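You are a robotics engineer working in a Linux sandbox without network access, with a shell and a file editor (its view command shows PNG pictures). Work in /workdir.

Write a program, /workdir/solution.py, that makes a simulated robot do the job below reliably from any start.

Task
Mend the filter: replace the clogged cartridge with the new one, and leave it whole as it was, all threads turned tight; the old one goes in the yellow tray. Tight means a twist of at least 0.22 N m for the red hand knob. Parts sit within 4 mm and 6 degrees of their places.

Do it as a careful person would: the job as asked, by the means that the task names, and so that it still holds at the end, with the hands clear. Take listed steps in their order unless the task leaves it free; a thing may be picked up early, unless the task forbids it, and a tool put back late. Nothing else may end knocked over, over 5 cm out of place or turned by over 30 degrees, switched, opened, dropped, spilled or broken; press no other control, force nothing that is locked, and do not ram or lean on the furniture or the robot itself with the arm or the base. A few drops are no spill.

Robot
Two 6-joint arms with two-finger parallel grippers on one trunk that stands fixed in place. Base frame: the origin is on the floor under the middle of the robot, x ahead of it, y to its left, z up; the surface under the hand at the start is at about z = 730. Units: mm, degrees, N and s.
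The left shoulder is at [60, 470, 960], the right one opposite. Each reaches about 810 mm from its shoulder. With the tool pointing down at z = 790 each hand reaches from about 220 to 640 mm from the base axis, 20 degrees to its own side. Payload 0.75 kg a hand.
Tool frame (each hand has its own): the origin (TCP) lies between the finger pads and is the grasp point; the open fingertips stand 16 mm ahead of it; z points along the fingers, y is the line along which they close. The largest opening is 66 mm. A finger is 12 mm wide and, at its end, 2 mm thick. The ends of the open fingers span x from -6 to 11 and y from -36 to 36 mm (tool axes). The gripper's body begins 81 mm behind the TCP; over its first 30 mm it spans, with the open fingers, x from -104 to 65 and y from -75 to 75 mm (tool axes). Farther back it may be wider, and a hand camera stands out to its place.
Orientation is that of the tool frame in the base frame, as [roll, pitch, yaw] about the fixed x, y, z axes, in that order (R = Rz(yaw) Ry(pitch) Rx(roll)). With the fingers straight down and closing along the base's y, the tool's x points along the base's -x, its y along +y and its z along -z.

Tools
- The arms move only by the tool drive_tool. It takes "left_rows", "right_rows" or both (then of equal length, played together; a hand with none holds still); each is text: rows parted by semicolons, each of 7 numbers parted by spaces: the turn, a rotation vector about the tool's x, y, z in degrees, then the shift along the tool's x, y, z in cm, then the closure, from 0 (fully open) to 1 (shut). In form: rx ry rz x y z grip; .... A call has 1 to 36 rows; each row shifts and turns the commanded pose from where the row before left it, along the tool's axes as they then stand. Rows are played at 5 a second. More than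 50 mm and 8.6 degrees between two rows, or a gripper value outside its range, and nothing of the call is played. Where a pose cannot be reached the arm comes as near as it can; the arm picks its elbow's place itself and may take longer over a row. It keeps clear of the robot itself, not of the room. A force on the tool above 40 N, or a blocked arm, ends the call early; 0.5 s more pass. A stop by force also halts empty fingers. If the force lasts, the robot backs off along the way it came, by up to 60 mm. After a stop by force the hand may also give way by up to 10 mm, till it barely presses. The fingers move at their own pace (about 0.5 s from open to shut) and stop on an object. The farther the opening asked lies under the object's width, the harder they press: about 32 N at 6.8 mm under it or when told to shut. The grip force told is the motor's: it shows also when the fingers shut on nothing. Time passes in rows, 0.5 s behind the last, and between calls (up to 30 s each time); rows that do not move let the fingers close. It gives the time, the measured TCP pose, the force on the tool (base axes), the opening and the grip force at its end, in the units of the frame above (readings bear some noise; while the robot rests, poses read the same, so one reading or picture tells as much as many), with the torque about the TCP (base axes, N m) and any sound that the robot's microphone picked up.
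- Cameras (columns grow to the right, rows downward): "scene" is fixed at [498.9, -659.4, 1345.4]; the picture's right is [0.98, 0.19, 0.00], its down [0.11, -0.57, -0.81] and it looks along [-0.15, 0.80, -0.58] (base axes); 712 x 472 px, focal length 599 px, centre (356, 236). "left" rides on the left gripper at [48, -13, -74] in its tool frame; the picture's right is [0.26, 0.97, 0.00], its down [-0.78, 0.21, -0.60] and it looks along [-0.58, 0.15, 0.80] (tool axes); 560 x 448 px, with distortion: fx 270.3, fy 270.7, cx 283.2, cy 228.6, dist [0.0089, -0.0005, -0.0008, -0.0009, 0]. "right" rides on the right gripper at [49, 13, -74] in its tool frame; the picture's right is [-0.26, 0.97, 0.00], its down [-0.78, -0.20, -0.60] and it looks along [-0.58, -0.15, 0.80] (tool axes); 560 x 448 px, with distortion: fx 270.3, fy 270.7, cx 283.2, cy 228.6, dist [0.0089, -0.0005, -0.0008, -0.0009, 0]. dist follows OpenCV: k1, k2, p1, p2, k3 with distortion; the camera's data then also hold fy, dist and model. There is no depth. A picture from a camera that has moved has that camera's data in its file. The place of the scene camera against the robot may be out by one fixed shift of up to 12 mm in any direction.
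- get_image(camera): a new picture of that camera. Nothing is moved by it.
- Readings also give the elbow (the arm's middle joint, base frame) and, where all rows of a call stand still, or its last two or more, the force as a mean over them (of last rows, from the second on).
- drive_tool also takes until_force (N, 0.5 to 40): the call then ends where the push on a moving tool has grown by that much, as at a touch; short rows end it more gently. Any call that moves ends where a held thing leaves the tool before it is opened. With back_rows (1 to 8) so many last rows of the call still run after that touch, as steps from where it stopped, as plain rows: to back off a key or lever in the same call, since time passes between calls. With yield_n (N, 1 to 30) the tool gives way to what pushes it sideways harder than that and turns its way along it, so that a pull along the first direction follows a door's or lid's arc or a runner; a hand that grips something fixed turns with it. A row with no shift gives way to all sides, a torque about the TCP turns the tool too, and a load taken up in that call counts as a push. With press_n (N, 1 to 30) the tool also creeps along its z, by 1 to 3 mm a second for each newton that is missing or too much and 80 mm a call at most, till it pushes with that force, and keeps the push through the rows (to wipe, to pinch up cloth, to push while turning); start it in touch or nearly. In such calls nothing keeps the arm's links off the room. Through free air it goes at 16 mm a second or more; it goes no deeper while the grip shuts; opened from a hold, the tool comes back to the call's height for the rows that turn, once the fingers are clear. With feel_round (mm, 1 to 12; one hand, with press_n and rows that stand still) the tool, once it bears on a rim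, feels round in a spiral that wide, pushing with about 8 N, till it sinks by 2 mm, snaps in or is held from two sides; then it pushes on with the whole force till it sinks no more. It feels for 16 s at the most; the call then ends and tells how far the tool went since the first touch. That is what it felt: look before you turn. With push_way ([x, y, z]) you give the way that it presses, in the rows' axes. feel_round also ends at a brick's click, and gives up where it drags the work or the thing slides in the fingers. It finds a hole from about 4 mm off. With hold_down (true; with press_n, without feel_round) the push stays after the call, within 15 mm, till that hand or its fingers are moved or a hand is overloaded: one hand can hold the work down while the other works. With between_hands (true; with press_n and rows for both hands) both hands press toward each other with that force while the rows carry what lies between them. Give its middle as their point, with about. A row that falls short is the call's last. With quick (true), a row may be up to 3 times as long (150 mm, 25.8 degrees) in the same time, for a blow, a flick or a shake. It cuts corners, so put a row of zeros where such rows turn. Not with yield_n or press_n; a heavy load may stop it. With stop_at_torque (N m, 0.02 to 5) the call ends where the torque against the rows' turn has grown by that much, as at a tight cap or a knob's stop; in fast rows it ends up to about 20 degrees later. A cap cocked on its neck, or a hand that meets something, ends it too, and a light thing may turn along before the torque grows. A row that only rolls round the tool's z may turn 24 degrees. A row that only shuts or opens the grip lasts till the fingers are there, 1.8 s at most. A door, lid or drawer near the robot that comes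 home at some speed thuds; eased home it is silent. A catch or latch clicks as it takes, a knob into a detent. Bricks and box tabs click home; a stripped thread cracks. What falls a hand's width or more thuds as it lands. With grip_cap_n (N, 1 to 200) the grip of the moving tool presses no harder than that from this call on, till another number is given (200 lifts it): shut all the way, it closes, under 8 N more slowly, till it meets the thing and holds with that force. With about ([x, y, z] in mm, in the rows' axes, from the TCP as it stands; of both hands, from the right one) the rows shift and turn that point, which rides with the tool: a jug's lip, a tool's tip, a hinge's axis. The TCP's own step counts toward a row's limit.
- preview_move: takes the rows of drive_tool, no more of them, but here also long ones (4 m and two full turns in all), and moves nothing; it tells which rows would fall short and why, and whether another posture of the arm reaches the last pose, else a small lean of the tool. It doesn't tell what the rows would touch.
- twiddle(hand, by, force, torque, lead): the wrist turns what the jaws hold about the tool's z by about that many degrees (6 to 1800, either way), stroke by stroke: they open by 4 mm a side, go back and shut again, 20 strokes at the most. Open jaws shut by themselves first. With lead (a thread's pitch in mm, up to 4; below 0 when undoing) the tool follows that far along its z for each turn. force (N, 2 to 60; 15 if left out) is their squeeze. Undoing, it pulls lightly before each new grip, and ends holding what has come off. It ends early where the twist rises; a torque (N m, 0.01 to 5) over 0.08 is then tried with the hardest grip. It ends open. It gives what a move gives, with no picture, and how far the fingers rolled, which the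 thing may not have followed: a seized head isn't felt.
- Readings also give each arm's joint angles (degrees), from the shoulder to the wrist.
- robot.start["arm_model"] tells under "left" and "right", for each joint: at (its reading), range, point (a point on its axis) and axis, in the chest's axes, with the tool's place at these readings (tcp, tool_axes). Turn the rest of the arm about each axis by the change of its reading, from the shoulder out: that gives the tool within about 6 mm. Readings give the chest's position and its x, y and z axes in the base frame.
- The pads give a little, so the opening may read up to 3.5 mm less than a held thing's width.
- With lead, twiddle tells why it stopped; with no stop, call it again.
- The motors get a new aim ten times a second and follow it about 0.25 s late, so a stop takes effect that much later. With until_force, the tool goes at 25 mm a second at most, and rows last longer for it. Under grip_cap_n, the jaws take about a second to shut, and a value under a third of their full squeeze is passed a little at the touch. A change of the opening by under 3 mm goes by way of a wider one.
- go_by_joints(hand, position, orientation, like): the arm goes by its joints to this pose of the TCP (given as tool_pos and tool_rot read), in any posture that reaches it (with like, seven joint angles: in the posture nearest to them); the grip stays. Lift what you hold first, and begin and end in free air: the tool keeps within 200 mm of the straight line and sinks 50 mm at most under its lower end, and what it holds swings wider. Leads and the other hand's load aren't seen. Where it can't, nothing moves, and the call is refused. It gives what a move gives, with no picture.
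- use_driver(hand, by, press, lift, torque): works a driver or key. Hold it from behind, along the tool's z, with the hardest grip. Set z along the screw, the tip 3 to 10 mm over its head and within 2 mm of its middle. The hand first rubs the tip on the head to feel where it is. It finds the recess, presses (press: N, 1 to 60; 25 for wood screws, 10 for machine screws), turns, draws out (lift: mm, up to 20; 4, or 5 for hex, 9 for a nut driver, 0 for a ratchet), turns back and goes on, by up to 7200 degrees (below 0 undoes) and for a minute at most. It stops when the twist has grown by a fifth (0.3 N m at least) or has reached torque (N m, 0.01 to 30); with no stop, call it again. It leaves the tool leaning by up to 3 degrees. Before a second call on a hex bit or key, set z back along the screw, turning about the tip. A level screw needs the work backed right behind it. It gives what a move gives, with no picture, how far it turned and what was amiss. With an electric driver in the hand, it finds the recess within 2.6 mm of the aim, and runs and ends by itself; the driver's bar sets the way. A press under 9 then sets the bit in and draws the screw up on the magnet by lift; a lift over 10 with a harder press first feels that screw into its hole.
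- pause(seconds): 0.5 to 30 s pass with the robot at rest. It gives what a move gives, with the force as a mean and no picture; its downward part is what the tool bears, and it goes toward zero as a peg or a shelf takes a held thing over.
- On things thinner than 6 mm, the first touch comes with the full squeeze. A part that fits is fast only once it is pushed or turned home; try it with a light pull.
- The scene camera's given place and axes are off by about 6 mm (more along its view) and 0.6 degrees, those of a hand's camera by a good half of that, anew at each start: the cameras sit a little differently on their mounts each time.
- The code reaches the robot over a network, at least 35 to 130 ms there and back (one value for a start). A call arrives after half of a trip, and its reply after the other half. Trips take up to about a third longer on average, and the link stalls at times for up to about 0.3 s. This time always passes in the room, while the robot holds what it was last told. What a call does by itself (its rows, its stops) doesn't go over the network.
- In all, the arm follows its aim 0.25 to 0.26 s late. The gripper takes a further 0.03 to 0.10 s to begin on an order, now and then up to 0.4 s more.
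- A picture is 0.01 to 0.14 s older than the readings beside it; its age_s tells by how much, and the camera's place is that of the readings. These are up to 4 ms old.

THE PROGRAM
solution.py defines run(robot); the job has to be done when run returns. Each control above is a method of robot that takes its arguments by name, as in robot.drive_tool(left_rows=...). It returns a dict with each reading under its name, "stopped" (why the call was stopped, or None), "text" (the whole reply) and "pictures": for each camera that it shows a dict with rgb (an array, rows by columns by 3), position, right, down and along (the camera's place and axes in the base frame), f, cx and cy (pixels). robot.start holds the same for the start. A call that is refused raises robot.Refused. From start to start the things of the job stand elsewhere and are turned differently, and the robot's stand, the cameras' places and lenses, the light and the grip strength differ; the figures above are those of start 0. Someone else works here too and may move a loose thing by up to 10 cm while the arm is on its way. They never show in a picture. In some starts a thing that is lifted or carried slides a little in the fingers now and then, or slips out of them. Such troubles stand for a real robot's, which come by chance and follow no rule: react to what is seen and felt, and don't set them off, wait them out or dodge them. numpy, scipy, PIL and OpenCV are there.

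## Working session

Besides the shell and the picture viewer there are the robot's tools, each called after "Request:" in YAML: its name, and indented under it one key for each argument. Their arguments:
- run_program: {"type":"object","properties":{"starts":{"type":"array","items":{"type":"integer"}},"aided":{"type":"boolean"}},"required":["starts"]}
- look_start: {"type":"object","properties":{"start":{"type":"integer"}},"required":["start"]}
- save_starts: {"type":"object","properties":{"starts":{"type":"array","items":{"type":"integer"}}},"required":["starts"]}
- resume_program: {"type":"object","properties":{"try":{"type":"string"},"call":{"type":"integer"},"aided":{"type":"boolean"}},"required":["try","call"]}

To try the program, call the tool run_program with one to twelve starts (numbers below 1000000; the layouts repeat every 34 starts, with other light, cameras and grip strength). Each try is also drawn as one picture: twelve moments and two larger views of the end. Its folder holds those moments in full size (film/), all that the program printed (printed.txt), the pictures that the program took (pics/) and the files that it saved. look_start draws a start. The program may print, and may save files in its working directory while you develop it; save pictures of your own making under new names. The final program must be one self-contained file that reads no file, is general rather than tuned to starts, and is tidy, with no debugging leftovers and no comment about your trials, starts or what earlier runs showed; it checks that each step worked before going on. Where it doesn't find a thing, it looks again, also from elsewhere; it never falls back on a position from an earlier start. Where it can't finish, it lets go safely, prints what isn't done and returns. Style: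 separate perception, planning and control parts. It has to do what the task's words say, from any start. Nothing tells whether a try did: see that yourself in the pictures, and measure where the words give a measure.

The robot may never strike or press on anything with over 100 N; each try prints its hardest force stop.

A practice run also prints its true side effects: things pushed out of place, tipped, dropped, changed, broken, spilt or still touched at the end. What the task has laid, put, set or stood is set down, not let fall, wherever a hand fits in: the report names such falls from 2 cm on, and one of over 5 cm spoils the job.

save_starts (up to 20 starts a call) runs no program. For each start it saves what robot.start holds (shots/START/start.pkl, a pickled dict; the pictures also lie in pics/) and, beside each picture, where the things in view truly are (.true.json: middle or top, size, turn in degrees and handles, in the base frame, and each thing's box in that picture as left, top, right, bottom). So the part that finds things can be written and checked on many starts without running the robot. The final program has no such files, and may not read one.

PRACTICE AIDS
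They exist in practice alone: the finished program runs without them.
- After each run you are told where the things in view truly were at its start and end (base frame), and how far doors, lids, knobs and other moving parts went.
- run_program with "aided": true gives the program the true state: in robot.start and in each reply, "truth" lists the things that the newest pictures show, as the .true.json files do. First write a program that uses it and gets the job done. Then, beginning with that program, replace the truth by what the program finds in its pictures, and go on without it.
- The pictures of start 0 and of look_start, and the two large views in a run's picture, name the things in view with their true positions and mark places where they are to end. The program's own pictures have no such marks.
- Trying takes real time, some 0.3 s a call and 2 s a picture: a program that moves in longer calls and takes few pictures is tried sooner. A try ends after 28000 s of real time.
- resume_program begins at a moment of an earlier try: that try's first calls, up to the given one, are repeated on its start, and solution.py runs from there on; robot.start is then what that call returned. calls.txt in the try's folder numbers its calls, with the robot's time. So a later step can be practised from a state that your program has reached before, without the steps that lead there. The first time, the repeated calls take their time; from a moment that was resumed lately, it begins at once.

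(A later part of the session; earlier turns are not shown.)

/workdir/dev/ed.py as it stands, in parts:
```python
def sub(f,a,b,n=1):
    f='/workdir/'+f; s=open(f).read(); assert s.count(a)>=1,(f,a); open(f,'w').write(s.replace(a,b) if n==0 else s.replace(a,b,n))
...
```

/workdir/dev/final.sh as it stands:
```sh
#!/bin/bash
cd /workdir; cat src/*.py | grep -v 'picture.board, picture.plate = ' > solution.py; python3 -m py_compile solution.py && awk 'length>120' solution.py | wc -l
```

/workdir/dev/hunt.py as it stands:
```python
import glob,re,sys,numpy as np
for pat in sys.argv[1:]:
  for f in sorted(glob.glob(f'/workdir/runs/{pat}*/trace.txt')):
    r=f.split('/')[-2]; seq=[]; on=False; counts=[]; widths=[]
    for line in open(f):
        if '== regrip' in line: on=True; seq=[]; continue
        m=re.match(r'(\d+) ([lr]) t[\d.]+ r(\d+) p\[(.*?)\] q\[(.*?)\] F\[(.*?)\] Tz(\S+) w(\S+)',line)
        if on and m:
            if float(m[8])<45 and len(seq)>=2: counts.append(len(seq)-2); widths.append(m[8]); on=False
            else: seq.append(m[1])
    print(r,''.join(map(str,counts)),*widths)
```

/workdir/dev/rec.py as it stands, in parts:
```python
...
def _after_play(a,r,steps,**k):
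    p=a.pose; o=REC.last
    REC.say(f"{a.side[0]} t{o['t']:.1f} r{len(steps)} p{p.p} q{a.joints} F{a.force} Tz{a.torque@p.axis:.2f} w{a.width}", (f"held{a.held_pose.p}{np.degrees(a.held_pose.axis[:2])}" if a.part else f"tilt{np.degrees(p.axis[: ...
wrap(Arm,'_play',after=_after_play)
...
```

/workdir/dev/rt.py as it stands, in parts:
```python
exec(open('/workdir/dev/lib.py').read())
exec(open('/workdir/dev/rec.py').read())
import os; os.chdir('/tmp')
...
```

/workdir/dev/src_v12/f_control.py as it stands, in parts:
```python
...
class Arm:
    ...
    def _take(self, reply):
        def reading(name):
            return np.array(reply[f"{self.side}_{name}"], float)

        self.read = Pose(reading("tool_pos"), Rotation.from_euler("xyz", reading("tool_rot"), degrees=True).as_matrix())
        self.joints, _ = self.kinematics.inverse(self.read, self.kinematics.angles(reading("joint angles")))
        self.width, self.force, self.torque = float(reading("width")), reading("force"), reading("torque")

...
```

```bash
cd /workdir && dev/final.sh && python3 dev/st.py 048; python3 dev/hunt.py 048 | cut -c1-60; grep -n "==\|!!!" runs/048_start533/trace.txt | grep -v "regrip\|hover\|fetch" | cut -c1-60 | tr '\n' ';'
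```

```text
0
048_start512 n229 el49 min44 unloc0 pot 0,0/0 -1,0/0 0,0/0 0,0/0 | k6.6 16>15 k5.3 16>15 k4.2 15>14 k3.1 14>14 k2.0 15>13 k0.8 13>12S T(21 18 20 30 30 33) k0.0 13>13S T(11 36 31) end-0.1
048_start516 n236 el50 min45 unloc1 pot 0,0/0 -1,0/0 0,0/0 0,0/0 | k6.3 16>15 k5.2 18>17 k3.8 15>14 k3.0 17>16 k1.9 14>12 k0.6 12>10S T(13 21 20 27 31 17 5 13 19 16 21 33 34) k-0.1 9>8S T(19 40 39) end-0.1
048_start518 n246 el34 min31 unloc1 pot 0,0/0 0,0/0 0,0/0 0,0/0 | k6.1 18>18 k4.7 16>17 k3.7 14>14 k2.5 13>13 k1.5 14>15 k0.3 14>14S T(21 20 23 27 28 33 27 1 2 18 18 27 33 40) k-0.5 7>8S T(21 39 42) end-0.6
048_start519 n259 el35 min31 unloc2 pot 0,0/0 0,0/0 0,0/0 0,1/0 | k6.7 17>17 k5.5 18>18 k4.3 16>17 k3.2 17>17 k2.9 17>18 k1.0 16>16S T(14 21 24 25 31 36) k0.2 14>14S T(10 30 24 20 18 20 31 34) end1.2
048_start522 n261 el34 min32 unloc3 pot 0,0/0 -1,1/0 0,0/0 0,0/0 | k6.6 16>16 k5.2 19>19 k4.4 16>14 k3.1 11>11 k2.0 16>17 k0.9 11>12S T(17 29 34) k0.3 13>14S T(33 38) end-0.1
048_start526 n273 el36 min32 unloc2 pot 0,0/0 0,0/0 0,0/0 0,0/0 | k6.6 19>19 k4.9 16>15 k4.0 16>16 k2.8 17>16 k1.6 12>13 k0.5 10>5S T() k-0.1 12>13S T(16 21 27 22 27 18 28 26 28 34 29 32 37) k-0.3 8>7S T() k0.2 10>11S T(15 30 19 10 18 11 10 13 28 34) end-0.2
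048_start527 n279 el35 min31 unloc3 pot 0,-1/0 -2,1/2 -1,1/1 -2,1/1 | k6.6 16>18 k5.6 17>14 k4.4 16>16 k3.3 19>19 k1.9 12>11 k1.3 10>8S T(22 25 25 26 31 31) k0.2 12>12S T(4 34 8 24 18 15 26 22 31 36) end1.5
048_start533 n247 el36 min27 unloc2 pot 2,-1/3 4,-2/5 2,-2/5 3,-2/5 | k6.3 17>17 k5.5 19>16 k3.7 18>18 k2.9 14>15 k2.0 15>16 k0.6 13>12S T(18 31 37) k0.4 11>11S T(13 39 41) end-0.2
048_start536 n227 el36 min31 unloc1 pot 1,0/0 0,0/0 0,0/0 0,0/0 | k6.7 19>21 k5.6 19>19 k4.7 18>19 k3.6 18>19 k2.2 16>16 k1.1 15>17S T(22 27 27 31 42) k0.1 13>13S T(21 46) end-0.2
048_start540 n249 el33 min30 unloc0 pot -1,1/0 0,2/0 -1,2/1 -1,2/0 | k6.0 20>19 k4.9 17>16 k3.8 17>17 k3.6 17>16 k1.4 12>12 k0.3 22>21S T(17 25 30 29 36) k-0.5 12>12S T(19 27 32 35) end0.0
048_start512 02001011200011 37.1 37.0 37.0 37.0 37.0 37.0 37
048_start516 20000101120116 37.0 37.0 37.0 37.0 37.0 37.0 37
048_start518 00500021111106 37.0 37.0 37.0 37.0 37.0 37.0 37
048_start519 01110105122663 37.0 37.0 37.0 37.0 37.0 37.0 37
048_start522 00302213216231 36.8 37.0 37.0 37.0 37.0 37.0 37
048_start526 0201015130321364 36.9 37.1 36.9 37.1 37.1 37.1 
048_start527 04111106666664 37.0 37.0 37.0 36.8 37.2 37.0 37
048_start533 54113112111022 37.2 37.2 37.2 37.2 37.2 36.9 37
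048_start536 31010141101301 37.1 37.1 37.1 37.1 37.1 37.1 37
048_start540 02010032163166 37.0 37.0 37.0 37.0 37.0 37.0 37
1:0 == find_kit;5:0 == search new cartridge ;13:3 == stand_up_new;15:3 == take_off knob;17:3 == pick left knob ;26:9 == unscrew left;76:48 == comes_free left;87:56 == comes_free left;98:64 == comes_free left;100:65 == lift_off left;102:66 == stand_aside left  ;103:66 == put left [ 30. 130. 742.];107:68 == set_down left [ 30. 130. 742.];116:74 == take_off hood;118:74 == pick left hood ;126:80 == lift_off left;128:81 == stand_aside left  ;129:81 == put left [-80. 120. 742.];133:83 == set_down left [-80. 120. 742.];141:88 == discard_old;143:88 == pick left old cartridge ;151:93 == lift_off left;157:96 == set_down left [  0. 245. 746.];166:101 == fit new cartridge;168:101 == pass_on new cartridge left;169:101 == pick right new cartridge ;181:110 == lift_off right;183:111 == put right [-90. -40. 742.];187:113 == set_down right [-90. -40. 742.];194:118 == pick left new cartridge ;203:124 == lift_off left;205:125 == bring_over_stud left;209:127 == thread_on left ;226:141 == fit hood;228:141 == pick left hood ;233:143 == search hood ;239:145 == pick left hood ;248:151 == lift_off left;250:152 == bring_over_stud left;254:155 == thread_on left ;270:167 == screw_on_knob;272:167 == pick left knob ;281:173 == lift_off left;283:174 == start_thread left;284:174 == bring_over_stud left;288:176 == thread_on left ;297:183 == comes_free left;300:185 == run_down left;355:229 == tighten left 0.025275545565449264;368:239 == tighten left 0.024525115218896713;378:246 == clear_hands;
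```

```bash
cd /workdir && grep -il "crack" runs/04[1-8]*/trace.txt runs/04[1-8]*/printed.txt; grep -oh "sound[^|]*\|heard[^|]*\|click[^|]*\|thud[^|]*" runs/048*/trace.txt | sort | uniq -c; python3 - <<'E'
import sys; sys.path.insert(0,'dev')
from ed import sub
sub('src/f_control.py','''self.width, self.force, self.torque = float(reading("width")), reading("force"), reading("torque")''','''self.width, self.torque = float(reading("width")), reading("torque")''')
sub('dev/rec.py','''F{a.force}''','''F{np.array(o[a.side+'_force'])}''')
E
cp -r src dev/src_v13; dev/final.sh; python3 dev/unused.py; cp solution.py dev/final_049.py; grep -n "open(\|pickle\|truth\|start [0-9]\|TODO\|debug" solution.py | grep -v "arm.open\|def open"; python3 -c "print([(s,s%34) for s in (578,579,581,582,585,587,590,594,597,601,605,610)])"
```

```text
      1 heard: thud 
0
arg finger_edges eye
unused ['ELBOW', 'SWIVEL', '_', 'run']
[(578, 0), (579, 1), (581, 3), (582, 4), (585, 7), (587, 9), (590, 12), (594, 16), (597, 19), (601, 23), (605, 27), (610, 32)]
```

Request:
run_program:
  starts: [578,579,581,582,585,587,590,594,597,601,605,610]

```text
start 578: the program ran to its end; ended at 463 s after 254 calls; force stops 0; side effects: none; picture: runs/049_start578/film.png
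truly, at the start (base frame, mm): new cartridge middle [542.0, -230.0, 784.0], turned -178.0 degrees; filter hood middle [470.0, -100.0, 834.0], turned -90.0 degrees; red hand knob middle [470.0, -100.0, 885.0], turned -90.0 degrees; clogged cartridge middle [470.0, -100.0, 804.0], turned -90.0 degrees; yellow tray top [470.0, 145.0, 746.0], turned -90.0 degrees; yellow tray middle [470.0, 145.0, 757.0], turned -90.0 degrees; dust filter pot middle [470.0, -100.0, 813.0], turned -90.0 degrees; filter kit board middle [460.0, -100.0, 736.0], turned -90.0 degrees
truly, at the end (base frame, mm): new cartridge middle [471.0, -98.0, 804.0], turned -169.0 degrees; filter hood middle [471.0, -98.0, 834.0], turned -89.0 degrees; red hand knob middle [470.0, -99.0, 885.0], turned 2.0 degrees; clogged cartridge middle [469.0, 143.0, 788.0], turned -48.0 degrees; yellow tray top [470.0, 145.0, 746.0], turned -90.0 degrees; dust filter pot middle [470.0, -99.0, 813.0], turned -90.0 degrees; filter kit board middle [460.0, -100.0, 736.0], turned -90.0 degrees; spindle leaflet middle [574.0, 630.0, 863.0], turned -90.0 degrees; yellow tray middle [470.0, 145.0, 757.0], turned -90.0 degrees
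take off the hood: the hood slipped out of the fingers
The filter is mended and the old cartridge is in the tray.

start 579: the program ran to its end; ended at 481 s after 245 calls; force stops 0; side effects: none; picture: runs/049_start579/film.png
truly, at the start (base frame, mm): new cartridge middle [643.0, -184.0, 756.0], turned 89.0 degrees; filter hood middle [470.0, -100.0, 834.0], turned -90.0 degrees; red hand knob middle [470.0, -100.0, 885.0], turned -90.0 degrees; clogged cartridge middle [470.0, -100.0, 804.0], turned -90.0 degrees; yellow tray top [470.0, 145.0, 746.0], turned -90.0 degrees; yellow tray middle [470.0, 145.0, 757.0], turned -90.0 degrees; dust filter pot middle [470.0, -100.0, 813.0], turned -90.0 degrees; filter kit board middle [460.0, -100.0, 736.0], turned -90.0 degrees
truly, at the end (base frame, mm): new cartridge middle [471.0, -99.0, 804.0], turned -178.0 degrees; filter hood middle [471.0, -99.0, 834.0], turned -91.0 degrees; red hand knob middle [471.0, -100.0, 885.0], turned -84.0 degrees; clogged cartridge middle [471.0, 142.0, 788.0], turned -58.0 degrees; yellow tray top [470.0, 145.0, 746.0], turned -90.0 degrees; dust filter pot middle [471.0, -100.0, 813.0], turned -90.0 degrees; filter kit board middle [460.0, -100.0, 736.0], turned -90.0 degrees; spindle leaflet middle [574.0, 630.0, 863.0], turned -90.0 degrees; yellow tray middle [470.0, 145.0, 757.0], turned -90.0 degrees
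The filter is mended and the old cartridge is in the tray.

start 581: the program ran to its end; ended at 429 s after 218 calls; force stops 0; side effects: none; picture: runs/049_start581/film.png
truly, at the start (base frame, mm): new cartridge middle [514.0, -247.0, 784.0], turned 102.0 degrees; filter hood middle [420.0, 50.0, 834.0], turned -90.0 degrees; red hand knob middle [420.0, 50.0, 885.0], turned -90.0 degrees; clogged cartridge middle [420.0, 50.0, 804.0], turned -90.0 degrees; yellow tray top [420.0, 295.0, 746.0], turned -90.0 degrees; dust filter pot middle [420.0, 50.0, 813.0], turned -90.0 degrees; filter kit board middle [410.0, 50.0, 736.0], turned -90.0 degrees; yellow tray middle [420.0, 295.0, 757.0], turned -90.0 degrees
truly, at the end (base frame, mm): new cartridge middle [420.0, 49.0, 804.0], turned -165.0 degrees; filter hood middle [421.0, 50.0, 834.0], turned -86.0 degrees; red hand knob middle [420.0, 50.0, 885.0], turned 81.0 degrees; clogged cartridge middle [422.0, 292.0, 788.0], turned -70.0 degrees; yellow tray top [420.0, 295.0, 746.0], turned -90.0 degrees; dust filter pot middle [420.0, 50.0, 813.0], turned -90.0 degrees; filter kit board middle [410.0, 50.0, 736.0], turned -90.0 degrees; yellow tray middle [420.0, 295.0, 757.0], turned -90.0 degrees
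The filter is mended and the old cartridge is in the tray.

start 582: the program ran to its end; ended at 499 s after 253 calls; force stops 0; side effects: none; picture: runs/049_start582/film.png
truly, at the start (base frame, mm): new cartridge middle [601.0, -220.0, 756.0], turned 88.0 degrees; filter hood middle [420.0, -50.0, 834.0], turned -90.0 degrees; red hand knob middle [420.0, -50.0, 885.0], turned -90.0 degrees; clogged cartridge middle [420.0, -50.0, 804.0], turned -90.0 degrees; yellow tray top [420.0, 195.0, 746.0], turned -90.0 degrees; yellow tray middle [420.0, 195.0, 757.0], turned -90.0 degrees; dust filter pot middle [420.0, -50.0, 813.0], turned -90.0 degrees; filter kit board middle [410.0, -50.0, 736.0], turned -90.0 degrees
truly, at the end (base frame, mm): new cartridge middle [422.0, -49.0, 804.0], turned -115.0 degrees; filter hood middle [421.0, -48.0, 834.0], turned -91.0 degrees; red hand knob middle [421.0, -49.0, 885.0], turned 35.0 degrees; clogged cartridge middle [419.0, 194.0, 788.0], turned -110.0 degrees; yellow tray top [420.0, 195.0, 746.0], turned -90.0 degrees; dust filter pot middle [421.0, -49.0, 813.0], turned -90.0 degrees; filter kit board middle [410.0, -50.0, 736.0], turned -90.0 degrees; yellow tray middle [420.0, 195.0, 757.0], turned -90.0 degrees; spindle leaflet middle [523.0, 680.0, 863.0], turned -90.0 degrees
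The filter is mended and the old cartridge is in the tray.

start 585: the program ran to its end; ended at 527 s after 268 calls; force stops 0; side effects: none; picture: runs/049_start585/film.png
truly, at the start (base frame, mm): new cartridge middle [598.0, -36.0, 756.0], turned -89.0 degrees; filter hood middle [420.0, 50.0, 834.0], turned -90.0 degrees; red hand knob middle [420.0, 50.0, 885.0], turned -90.0 degrees; clogged cartridge middle [420.0, 50.0, 804.0], turned -90.0 degrees; yellow tray top [420.0, 295.0, 746.0], turned -90.0 degrees; dust filter pot middle [420.0, 50.0, 813.0], turned -90.0 degrees; filter kit board middle [410.0, 50.0, 736.0], turned -90.0 degrees; yellow tray middle [420.0, 295.0, 757.0], turned -90.0 degrees
truly, at the end (base frame, mm): new cartridge middle [421.0, 48.0, 804.0], turned -44.0 degrees; filter hood middle [422.0, 48.0, 834.0], turned -91.0 degrees; red hand knob middle [421.0, 49.0, 885.0], turned 75.0 degrees; clogged cartridge middle [422.0, 292.0, 788.0], turned -70.0 degrees; yellow tray top [421.0, 295.0, 746.0], turned -90.0 degrees; dust filter pot middle [421.0, 49.0, 813.0], turned -90.0 degrees; filter kit board middle [410.0, 50.0, 736.0], turned -90.0 degrees; yellow tray middle [421.0, 295.0, 757.0], turned -90.0 degrees
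stand up the new cartridge: the new cartridge slipped out of the fingers
The filter is mended and the old cartridge is in the tray.

start 587: the program ran to its end; ended at 529 s after 273 calls; force stops 0; side effects: none; picture: runs/049_start587/film.png
truly, at the start (base frame, mm): new cartridge middle [330.0, -152.0, 784.0], turned -132.0 degrees; filter hood middle [420.0, 0.0, 834.0], turned -90.0 degrees; red hand knob middle [420.0, 0.0, 885.0], turned -90.0 degrees; clogged cartridge middle [420.0, 0.0, 804.0], turned -90.0 degrees; yellow tray top [420.0, 245.0, 746.0], turned -90.0 degrees; dust filter pot middle [420.0, 0.0, 813.0], turned -90.0 degrees; yellow tray middle [420.0, 245.0, 757.0], turned -90.0 degrees; filter kit board middle [410.0, 0.0, 736.0], turned -90.0 degrees
truly, at the end (base frame, mm): new cartridge middle [418.0, 2.0, 804.0], turned -95.0 degrees; filter hood middle [418.0, 2.0, 834.0], turned -90.0 degrees; red hand knob middle [419.0, 3.0, 885.0], turned 160.0 degrees; clogged cartridge middle [423.0, 242.0, 788.0], turned -165.0 degrees; yellow tray top [420.0, 245.0, 746.0], turned -90.0 degrees; dust filter pot middle [419.0, 3.0, 813.0], turned -92.0 degrees; filter kit board middle [410.0, 0.0, 736.0], turned -90.0 degrees; yellow tray middle [420.0, 245.0, 757.0], turned -90.0 degrees; gold trimming burr middle [335.0, 740.0, 773.0], turned -90.0 degrees; spindle leaflet middle [523.0, 730.0, 863.0], turned -90.0 degrees
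take off the knob: the knob slipped out of the fingers
The filter is mended and the old cartridge is in the tray.

start 590: the program ran to its end; ended at 476 s after 255 calls; force stops 0; side effects: none; picture: runs/049_start590/film.png
truly, at the start (base frame, mm): new cartridge middle [386.0, -215.0, 784.0], turned 148.0 degrees; filter hood middle [420.0, 0.0, 834.0], turned -90.0 degrees; red hand knob middle [420.0, 0.0, 885.0], turned -90.0 degrees; clogged cartridge middle [420.0, 0.0, 804.0], turned -90.0 degrees; yellow tray top [420.0, 245.0, 746.0], turned -90.0 degrees; dust filter pot middle [420.0, 0.0, 813.0], turned -90.0 degrees; yellow tray middle [420.0, 245.0, 757.0], turned -90.0 degrees; filter kit board middle [410.0, 0.0, 736.0], turned -90.0 degrees
truly, at the end (base frame, mm): new cartridge middle [420.0, 1.0, 804.0], turned -172.0 degrees; filter hood middle [420.0, 1.0, 834.0], turned -90.0 degrees; red hand knob middle [419.0, 0.0, 885.0], turned 147.0 degrees; clogged cartridge middle [421.0, 244.0, 788.0], turned -99.0 degrees; yellow tray top [420.0, 245.0, 746.0], turned -90.0 degrees; dust filter pot middle [419.0, 0.0, 813.0], turned -90.0 degrees; yellow tray middle [420.0, 245.0, 757.0], turned -90.0 degrees; filter kit board middle [410.0, 0.0, 736.0], turned -90.0 degrees; spindle leaflet middle [524.0, 730.0, 863.0], turned -90.0 degrees
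The filter is mended and the old cartridge is in the tray.

start 594: the program ran to its end; ended at 449 s after 231 calls; force stops 0; side effects: none; picture: runs/049_start594/film.png
truly, at the start (base frame, mm): new cartridge middle [519.0, -154.0, 784.0], turned 152.0 degrees; filter hood middle [470.0, 50.0, 834.0], turned -90.0 degrees; red hand knob middle [470.0, 50.0, 885.0], turned -90.0 degrees; clogged cartridge middle [470.0, 50.0, 804.0], turned -90.0 degrees; yellow tray top [470.0, 295.0, 746.0], turned -90.0 degrees; dust filter pot middle [470.0, 50.0, 813.0], turned -90.0 degrees; yellow tray middle [470.0, 295.0, 757.0], turned -90.0 degrees; filter kit board middle [460.0, 50.0, 736.0], turned -90.0 degrees
truly, at the end (base frame, mm): new cartridge middle [470.0, 49.0, 804.0], turned 19.0 degrees; filter hood middle [471.0, 50.0, 834.0], turned -87.0 degrees; red hand knob middle [470.0, 50.0, 885.0], turned 46.0 degrees; clogged cartridge middle [470.0, 292.0, 788.0], turned -59.0 degrees; yellow tray top [470.0, 295.0, 746.0], turned -90.0 degrees; dust filter pot middle [470.0, 50.0, 813.0], turned -90.0 degrees; pad carton middle [165.0, -580.0, 738.0], turned -86.0 degrees; filter kit board middle [460.0, 50.0, 736.0], turned -90.0 degrees; yellow tray middle [470.0, 295.0, 757.0], turned -90.0 degrees
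The filter is mended and the old cartridge is in the tray.

start 597: the program ran to its end; ended at 438 s after 247 calls; force stops 0; side effects: none; picture: runs/049_start597/film.png
truly, at the start (base frame, mm): new cartridge middle [434.0, -256.0, 784.0], turned -42.0 degrees; filter hood middle [420.0, 50.0, 834.0], turned -90.0 degrees; red hand knob middle [420.0, 50.0, 885.0], turned -90.0 degrees; clogged cartridge middle [420.0, 50.0, 804.0], turned -90.0 degrees; yellow tray top [420.0, 295.0, 746.0], turned -90.0 degrees; dust filter pot middle [420.0, 50.0, 813.0], turned -90.0 degrees; filter kit board middle [410.0, 50.0, 736.0], turned -90.0 degrees; yellow tray middle [420.0, 295.0, 757.0], turned -90.0 degrees
truly, at the end (base frame, mm): new cartridge middle [420.0, 49.0, 804.0], turned 5.0 degrees; filter hood middle [421.0, 49.0, 834.0], turned -87.0 degrees; red hand knob middle [420.0, 50.0, 885.0], turned 82.0 degrees; clogged cartridge middle [422.0, 292.0, 788.0], turned -70.0 degrees; yellow tray top [420.0, 295.0, 746.0], turned -90.0 degrees; dust filter pot middle [420.0, 50.0, 813.0], turned -90.0 degrees; filter kit board middle [410.0, 50.0, 736.0], turned -90.0 degrees; yellow tray middle [420.0, 295.0, 757.0], turned -90.0 degrees; blue mailer left inner wall middle [115.0, -686.0, 731.0], turned to 0.0 degrees (shut 90.0, open 0.0)
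truly, parts that move: blue mailer left inner wall turns from 90 (shut) to 0 (open) degrees: 0 at the start, 0 to 0 on the way, 0 at the end
The filter is mended and the old cartridge is in the tray.

start 601: the program ran to its end; ended at 460 s after 238 calls; force stops 0; side effects: none; picture: runs/049_start601/film.png
truly, at the start (base frame, mm): new cartridge middle [534.0, -232.0, 784.0], turned 77.0 degrees; filter hood middle [470.0, 50.0, 834.0], turned -90.0 degrees; red hand knob middle [470.0, 50.0, 885.0], turned -90.0 degrees; clogged cartridge middle [470.0, 50.0, 804.0], turned -90.0 degrees; yellow tray top [470.0, 295.0, 746.0], turned -90.0 degrees; dust filter pot middle [470.0, 50.0, 813.0], turned -90.0 degrees; yellow tray middle [470.0, 295.0, 757.0], turned -90.0 degrees; filter kit board middle [460.0, 50.0, 736.0], turned -90.0 degrees
truly, at the end (base frame, mm): new cartridge middle [472.0, 51.0, 804.0], turned 110.0 degrees; filter hood middle [473.0, 51.0, 834.0], turned -89.0 degrees; red hand knob middle [472.0, 51.0, 885.0], turned 43.0 degrees; clogged cartridge middle [470.0, 292.0, 788.0], turned -59.0 degrees; yellow tray top [470.0, 295.0, 746.0], turned -90.0 degrees; dust filter pot middle [472.0, 51.0, 813.0], turned -92.0 degrees; pad carton middle [165.0, -580.0, 738.0], turned -86.0 degrees; filter kit board middle [460.0, 50.0, 736.0], turned -90.0 degrees; yellow tray middle [470.0, 295.0, 757.0], turned -90.0 degrees; blue mailer left inner wall middle [165.0, -686.0, 731.0], turned to 0.0 degrees (shut 90.0, open 0.0)
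truly, parts that move: blue mailer left inner wall turns from 90 (shut) to 0 (open) degrees: 0 at the start, 0 to 0 on the way, 0 at the end
The filter is mended and the old cartridge is in the tray.

start 605: the program ran to its end; ended at 425 s after 223 calls; force stops 0; side effects: none; picture: runs/049_start605/film.png
truly, at the start (base frame, mm): new cartridge middle [497.0, -338.0, 756.0], turned -1.0 degrees; filter hood middle [420.0, 50.0, 834.0], turned -90.0 degrees; red hand knob middle [420.0, 50.0, 885.0], turned -90.0 degrees; clogged cartridge middle [420.0, 50.0, 804.0], turned -90.0 degrees; yellow tray top [420.0, 295.0, 746.0], turned -90.0 degrees; yellow tray middle [420.0, 295.0, 757.0], turned -90.0 degrees; dust filter pot middle [420.0, 50.0, 813.0], turned -90.0 degrees; filter kit board middle [410.0, 50.0, 736.0], turned -90.0 degrees
truly, at the end (base frame, mm): new cartridge middle [421.0, 50.0, 804.0], turned -155.0 degrees; filter hood middle [421.0, 49.0, 834.0], turned -90.0 degrees; red hand knob middle [421.0, 50.0, 885.0], turned 45.0 degrees; clogged cartridge middle [421.0, 295.0, 788.0], turned -79.0 degrees; yellow tray top [420.0, 295.0, 746.0], turned -90.0 degrees; dust filter pot middle [421.0, 50.0, 813.0], turned -90.0 degrees; filter kit board middle [410.0, 50.0, 736.0], turned -90.0 degrees; yellow tray middle [420.0, 295.0, 757.0], turned -90.0 degrees
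truly, parts that move: blue mailer left lid wing turns from 90 (shut) to 0 (open) degrees: 0 at the start, 0 to 0 on the way, 0 at the end
The filter is mended and the old cartridge is in the tray.

start 610: the program ran to its end; ended at 448 s after 244 calls; force stops 0; side effects: none; picture: runs/049_start610/film.png
truly, at the start (base frame, mm): new cartridge middle [485.0, -122.0, 784.0], turned 149.0 degrees; filter hood middle [420.0, 150.0, 834.0], turned -90.0 degrees; red hand knob middle [420.0, 150.0, 885.0], turned -90.0 degrees; clogged cartridge middle [420.0, 150.0, 804.0], turned -90.0 degrees; yellow tray top [420.0, 395.0, 746.0], turned -90.0 degrees; yellow tray middle [420.0, 395.0, 757.0], turned -90.0 degrees; dust filter pot middle [420.0, 150.0, 813.0], turned -90.0 degrees; filter kit board middle [410.0, 150.0, 736.0], turned -90.0 degrees
truly, at the end (base frame, mm): new cartridge middle [422.0, 149.0, 804.0], turned -176.0 degrees; filter hood middle [421.0, 150.0, 834.0], turned -90.0 degrees; red hand knob middle [421.0, 150.0, 885.0], turned 125.0 degrees; clogged cartridge middle [422.0, 395.0, 788.0], turned -80.0 degrees; yellow tray top [420.0, 395.0, 746.0], turned -90.0 degrees; dust filter pot middle [421.0, 150.0, 813.0], turned -90.0 degrees; filter kit board middle [410.0, 150.0, 736.0], turned -90.0 degrees; blue mailer left inner wall middle [115.0, -586.0, 731.0], turned to 0.0 degrees (shut 90.0, open 0.0); blue mailer left lid wing middle [290.0, -675.0, 731.0], turned to 0.0 degrees (shut 90.0, open 0.0); blue mailer left back ear middle [202.0, -665.0, 731.0], turned to 0.0 degrees (shut 90.0, open 0.0); blue mailer left outer wall middle [115.0, -655.0, 731.0], turned to -0.0 degrees (shut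 90.0, open 0.0); yellow tray middle [420.0, 395.0, 757.0], turned -90.0 degrees
truly, parts that move: blue mailer left lid wing turns from 90 (shut) to 0 (open) degrees: 0 at the start, 0 to 0 on the way, 0 at the end; blue mailer left back ear turns from 90 (shut) to 0 (open) degrees: 0 at the start, 0 to 0 on the way, 0 at the end; blue mailer left inner wall turns from 90 (shut) to 0 (open) degrees: 0 at the start, 0 to 0 on the way, 0 at the end; blue mailer left outer wall turns from 90 (shut) to 0 (open) degrees: -0 at the start, -0 to -0 on the way, -0 at the end
take off the knob: the knob slipped out of the fingers
The filter is mended and the old cartridge is in the tray.
```

```bash
cd /workdir && f(){ awk -v a=$2 -v b=$3 '$1>=a && $1<=b' runs/$1/trace.txt | grep -v checkpoint | sed 's/dq\[[^]]*\] err\[[^]]*\]//; s/  */ /g' | cut -c1-230; }; f 048_start522 52 66; echo; grep -h "slipped" runs/0[2-4]*/printed.txt | sed 's/^[0-9]* //' | sort | uniq -c | sort -rn; echo; for r in runs/048_*; do echo $r $(awk '/== take_off knob/{on=1} /== take_off hood/{on=0} on' $r/trace.txt | grep -o "hold\[[^]]*\] lean[^ ]*" | head -2 | tr -s ' ' | tr '\n' ' '); done
```

```text
52 r t102.3 r2 p[ 0.5 -0.3 903.7] q[ 53.7 53.1 34.8 -1.5 85.5 164.5] F[-5.6 -6.8 -1.9] Tz0.02 w52.4 tilt[2.4 3.5] 
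53 r t106.3 r16 p[ 1.1 0.6 904.6] q[ 53.7 53.4 34.1 -1.4 85.8 -158.6] F[-3.3 -5. -1.7] Tz-0.03 w52.4 tilt[2.5 3.7] 
54 look r 1 b139/152 pl19/20 pot[-0.3 -0.1] y0.2 
54 follow knob True [ -0.4 0. 891.9] tilt0 
55 r t107.8 r4 p[ -0.3 0. 903.8] q[ 53.8 54.2 32.6 -1.7 87.4 -153.5] F[-5.4 -6.7 -1.8] Tz0.01 w52.4 tilt[2.1 2.8] 
56 r t109.1 r3 p[ -0.7 0.4 903.9] q[ 53.8 54.2 32.6 -1.5 87.3 -153.5] F[5. 6.6 4.9] Tz0.02 w37.0 tilt[2.1 2.9] 
57 r t112.7 r15 p[ -0.3 -0.8 904.6] q[ 53.8 54.2 32.5 -1.8 87.6 164.6] F[3. 2.3 4.9] Tz0.03 w37.0 held[ -0.7 -0.7 880.5][ 0.5 -0.7] 
57 == comes_free right
58 r t114.5 r6 p[ 0.2 -0.3 912.4] q[ 53.8 53.3 32.8 -1.8 87.4 164.8] F[-0.9 -1.6 -3.6] Tz0.01 w37.0 held[ -0.1 0.1 888.4][-0. -1.4] 
58 == lift_off right
59 r t115.6 r3 p[ -0. -0.3 914.9] q[ 53.8 53.1 32.7 -1.8 87.6 164.8] F[ 4.6 6.2 -1.6] Tz-0.01 w37.0 held[ -0.3 0. 890.8][-0.1 -1.4] 
59 == stand_aside right 
59 == put right [ -90. -110. 742.]
59 == hover right [ -90. -110. 742.]
60 r t120.8 r16 p[ -89.7 -108.5 804.7] q[ 55.4 30. 98.2 -3.8 45.9 152.2] F[-0.3 -1.7 0.1] Tz0.01 w24.4 tilt[3.4 2.1] stopped in row 16 (right hand): the held thing left the tool; the commanded pose is now the measured one
60 !!! take off the knob: the knob slipped out of the fingers
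60 == recover
60 == come_clear
61 r t121.6 r1 p[ -90.1 -108.9 804.5] q[ 55.4 30. 98.3 -3.7 45.9 152.2] F[ 3. 5.6 -0.6] Tz-0.01 w24.4 tilt[3.3 2. ] 
62 r t122.8 r2 p[ -90.4 -109. 804.5] q[ 55.4 29.9 98.4 -3.7 45.9 152.2] F[ 1.9 2.9 -0.9] Tz-0.02 w66.0 tilt[3.3 2. ] 
63 r t124.8 r7 p[ -92.8 -111.3 843.1] q[ 55.4 25.2 97.7 -3.3 51.3 152.4] F[ 0.1 -0.2 -1.9] Tz-0.02 w66.0 tilt[3.1 2.1] 
64 look r 1 b89/89 pl14/14 pot[0. 0.2] y0.1 
64 find_pot False [ 0. 0.2 742. ] y0.1 
64 follow knob False False 
64 find knob False [ -89.9 -108.6 792.6] tilt1 y-80 
64 == search knob 
64 sightings knob [ -89. -106. 754.]t0 [ -89. -106. 754.]t0 [ -89. -106. 753.]t0 
65 r t132.2 r21 p[-110. -255.2 934.5] q[ 32. -7.7 126.1 20.6 49.9 71.8] F[1.4 0.6 0.3] Tz0.03 w66.0 tilt[ 0.4 20.3] 
66 look r 1 b218/236 pl54/54 pot[-0.1 0.4] y0.2 
66 sightings knob [ -88. -107. 754.]t0 [ -88. -107. 754.]t0 [ -89. -106. 754.]t0 
66 confirm knob True [ -88.6 -106. 753.3] tilt1 
66 == take_off knob
66 == fetch knob right
66 == pick right knob 

     12 take off the knob: the knob slipped out of the fingers
     12 screw on the knob: the knob slipped out of the fingers
     12 put the old cartridge in the tray: the old cartridge slipped out of the fingers
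     11 fit the hood: the hood slipped out of the fingers
     10 take off the hood: the hood slipped out of the fingers
      9 stand up the new cartridge: the new cartridge slipped out of the fingers
      8 fit the new cartridge: the new cartridge slipped out of the fingers

runs/048_start512 hold[1.1 0.1 0. ] lean0.3,0.1
runs/048_start516 hold[ 0.3 -0.1 0. ] lean0.4,-0.3
runs/048_start518 hold[-0.3 0.2 -0. ] lean2.8,0.1
runs/048_start519 hold[ 0.8 -0.2 0. ] lean1.6,0.1
runs/048_start522 hold[ 0.9 0. -0. ] lean-0.7,0.1
runs/048_start526 hold[0.6 0. 0. ] lean1.9,-0.1
runs/048_start527 hold[ 0.6 -0.2 0. ] lean2.5,0.2
runs/048_start533 hold[0.5 0.7 0.1] lean8.0,0.0
runs/048_start536 hold[-0.2 -0.2 -0. ] lean3.6,-0.1
runs/048_start540 hold[0.3 0.1 0. ] lean2.9,-0.3
```

View /workdir/runs/049_start610/film.png

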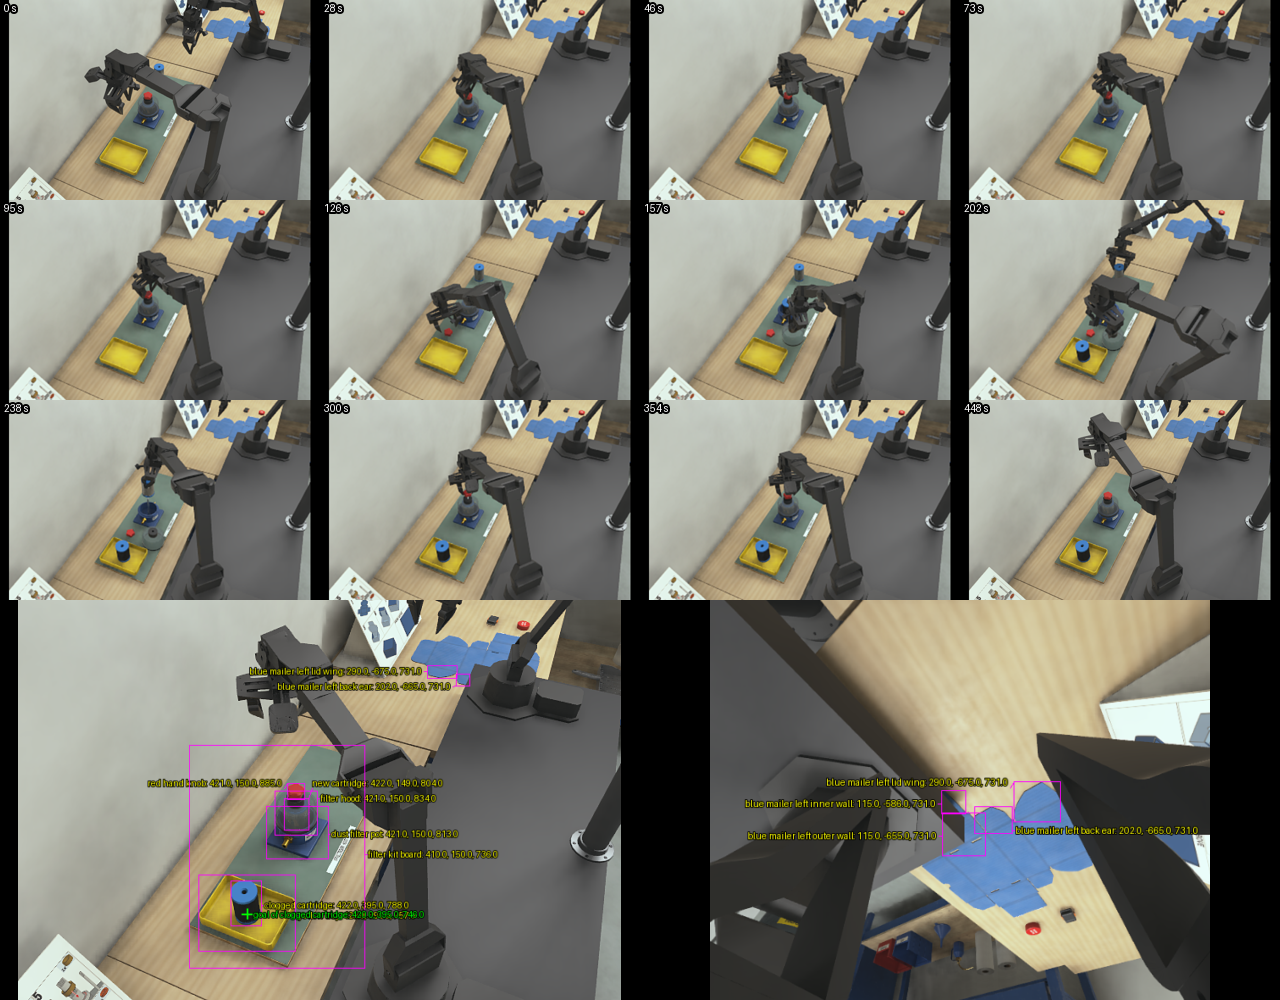

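```bash
cd /workdir && cmp solution.py dev/final_049.py && echo "same as tested build" && python3 -m py_compile solution.py && wc -l solution.py && grep -nE "open\(|pickle|truth|imwrite|np\.load|np\.save" solution.py; ls
```

```text
same as tested build
2122 solution.py
1550:    def open(self, width=FULL_OPENING):
1713:        arm.open(plan.opening)
1776:        arm.open(opening_to_let_go(self.scene, arm) if arm.part else FULL_OPENING)
1907:        arm.open(52)
1916:            arm.open(52)
__pycache__
dev
pics
runs
shots
solution.py
src
start0
```

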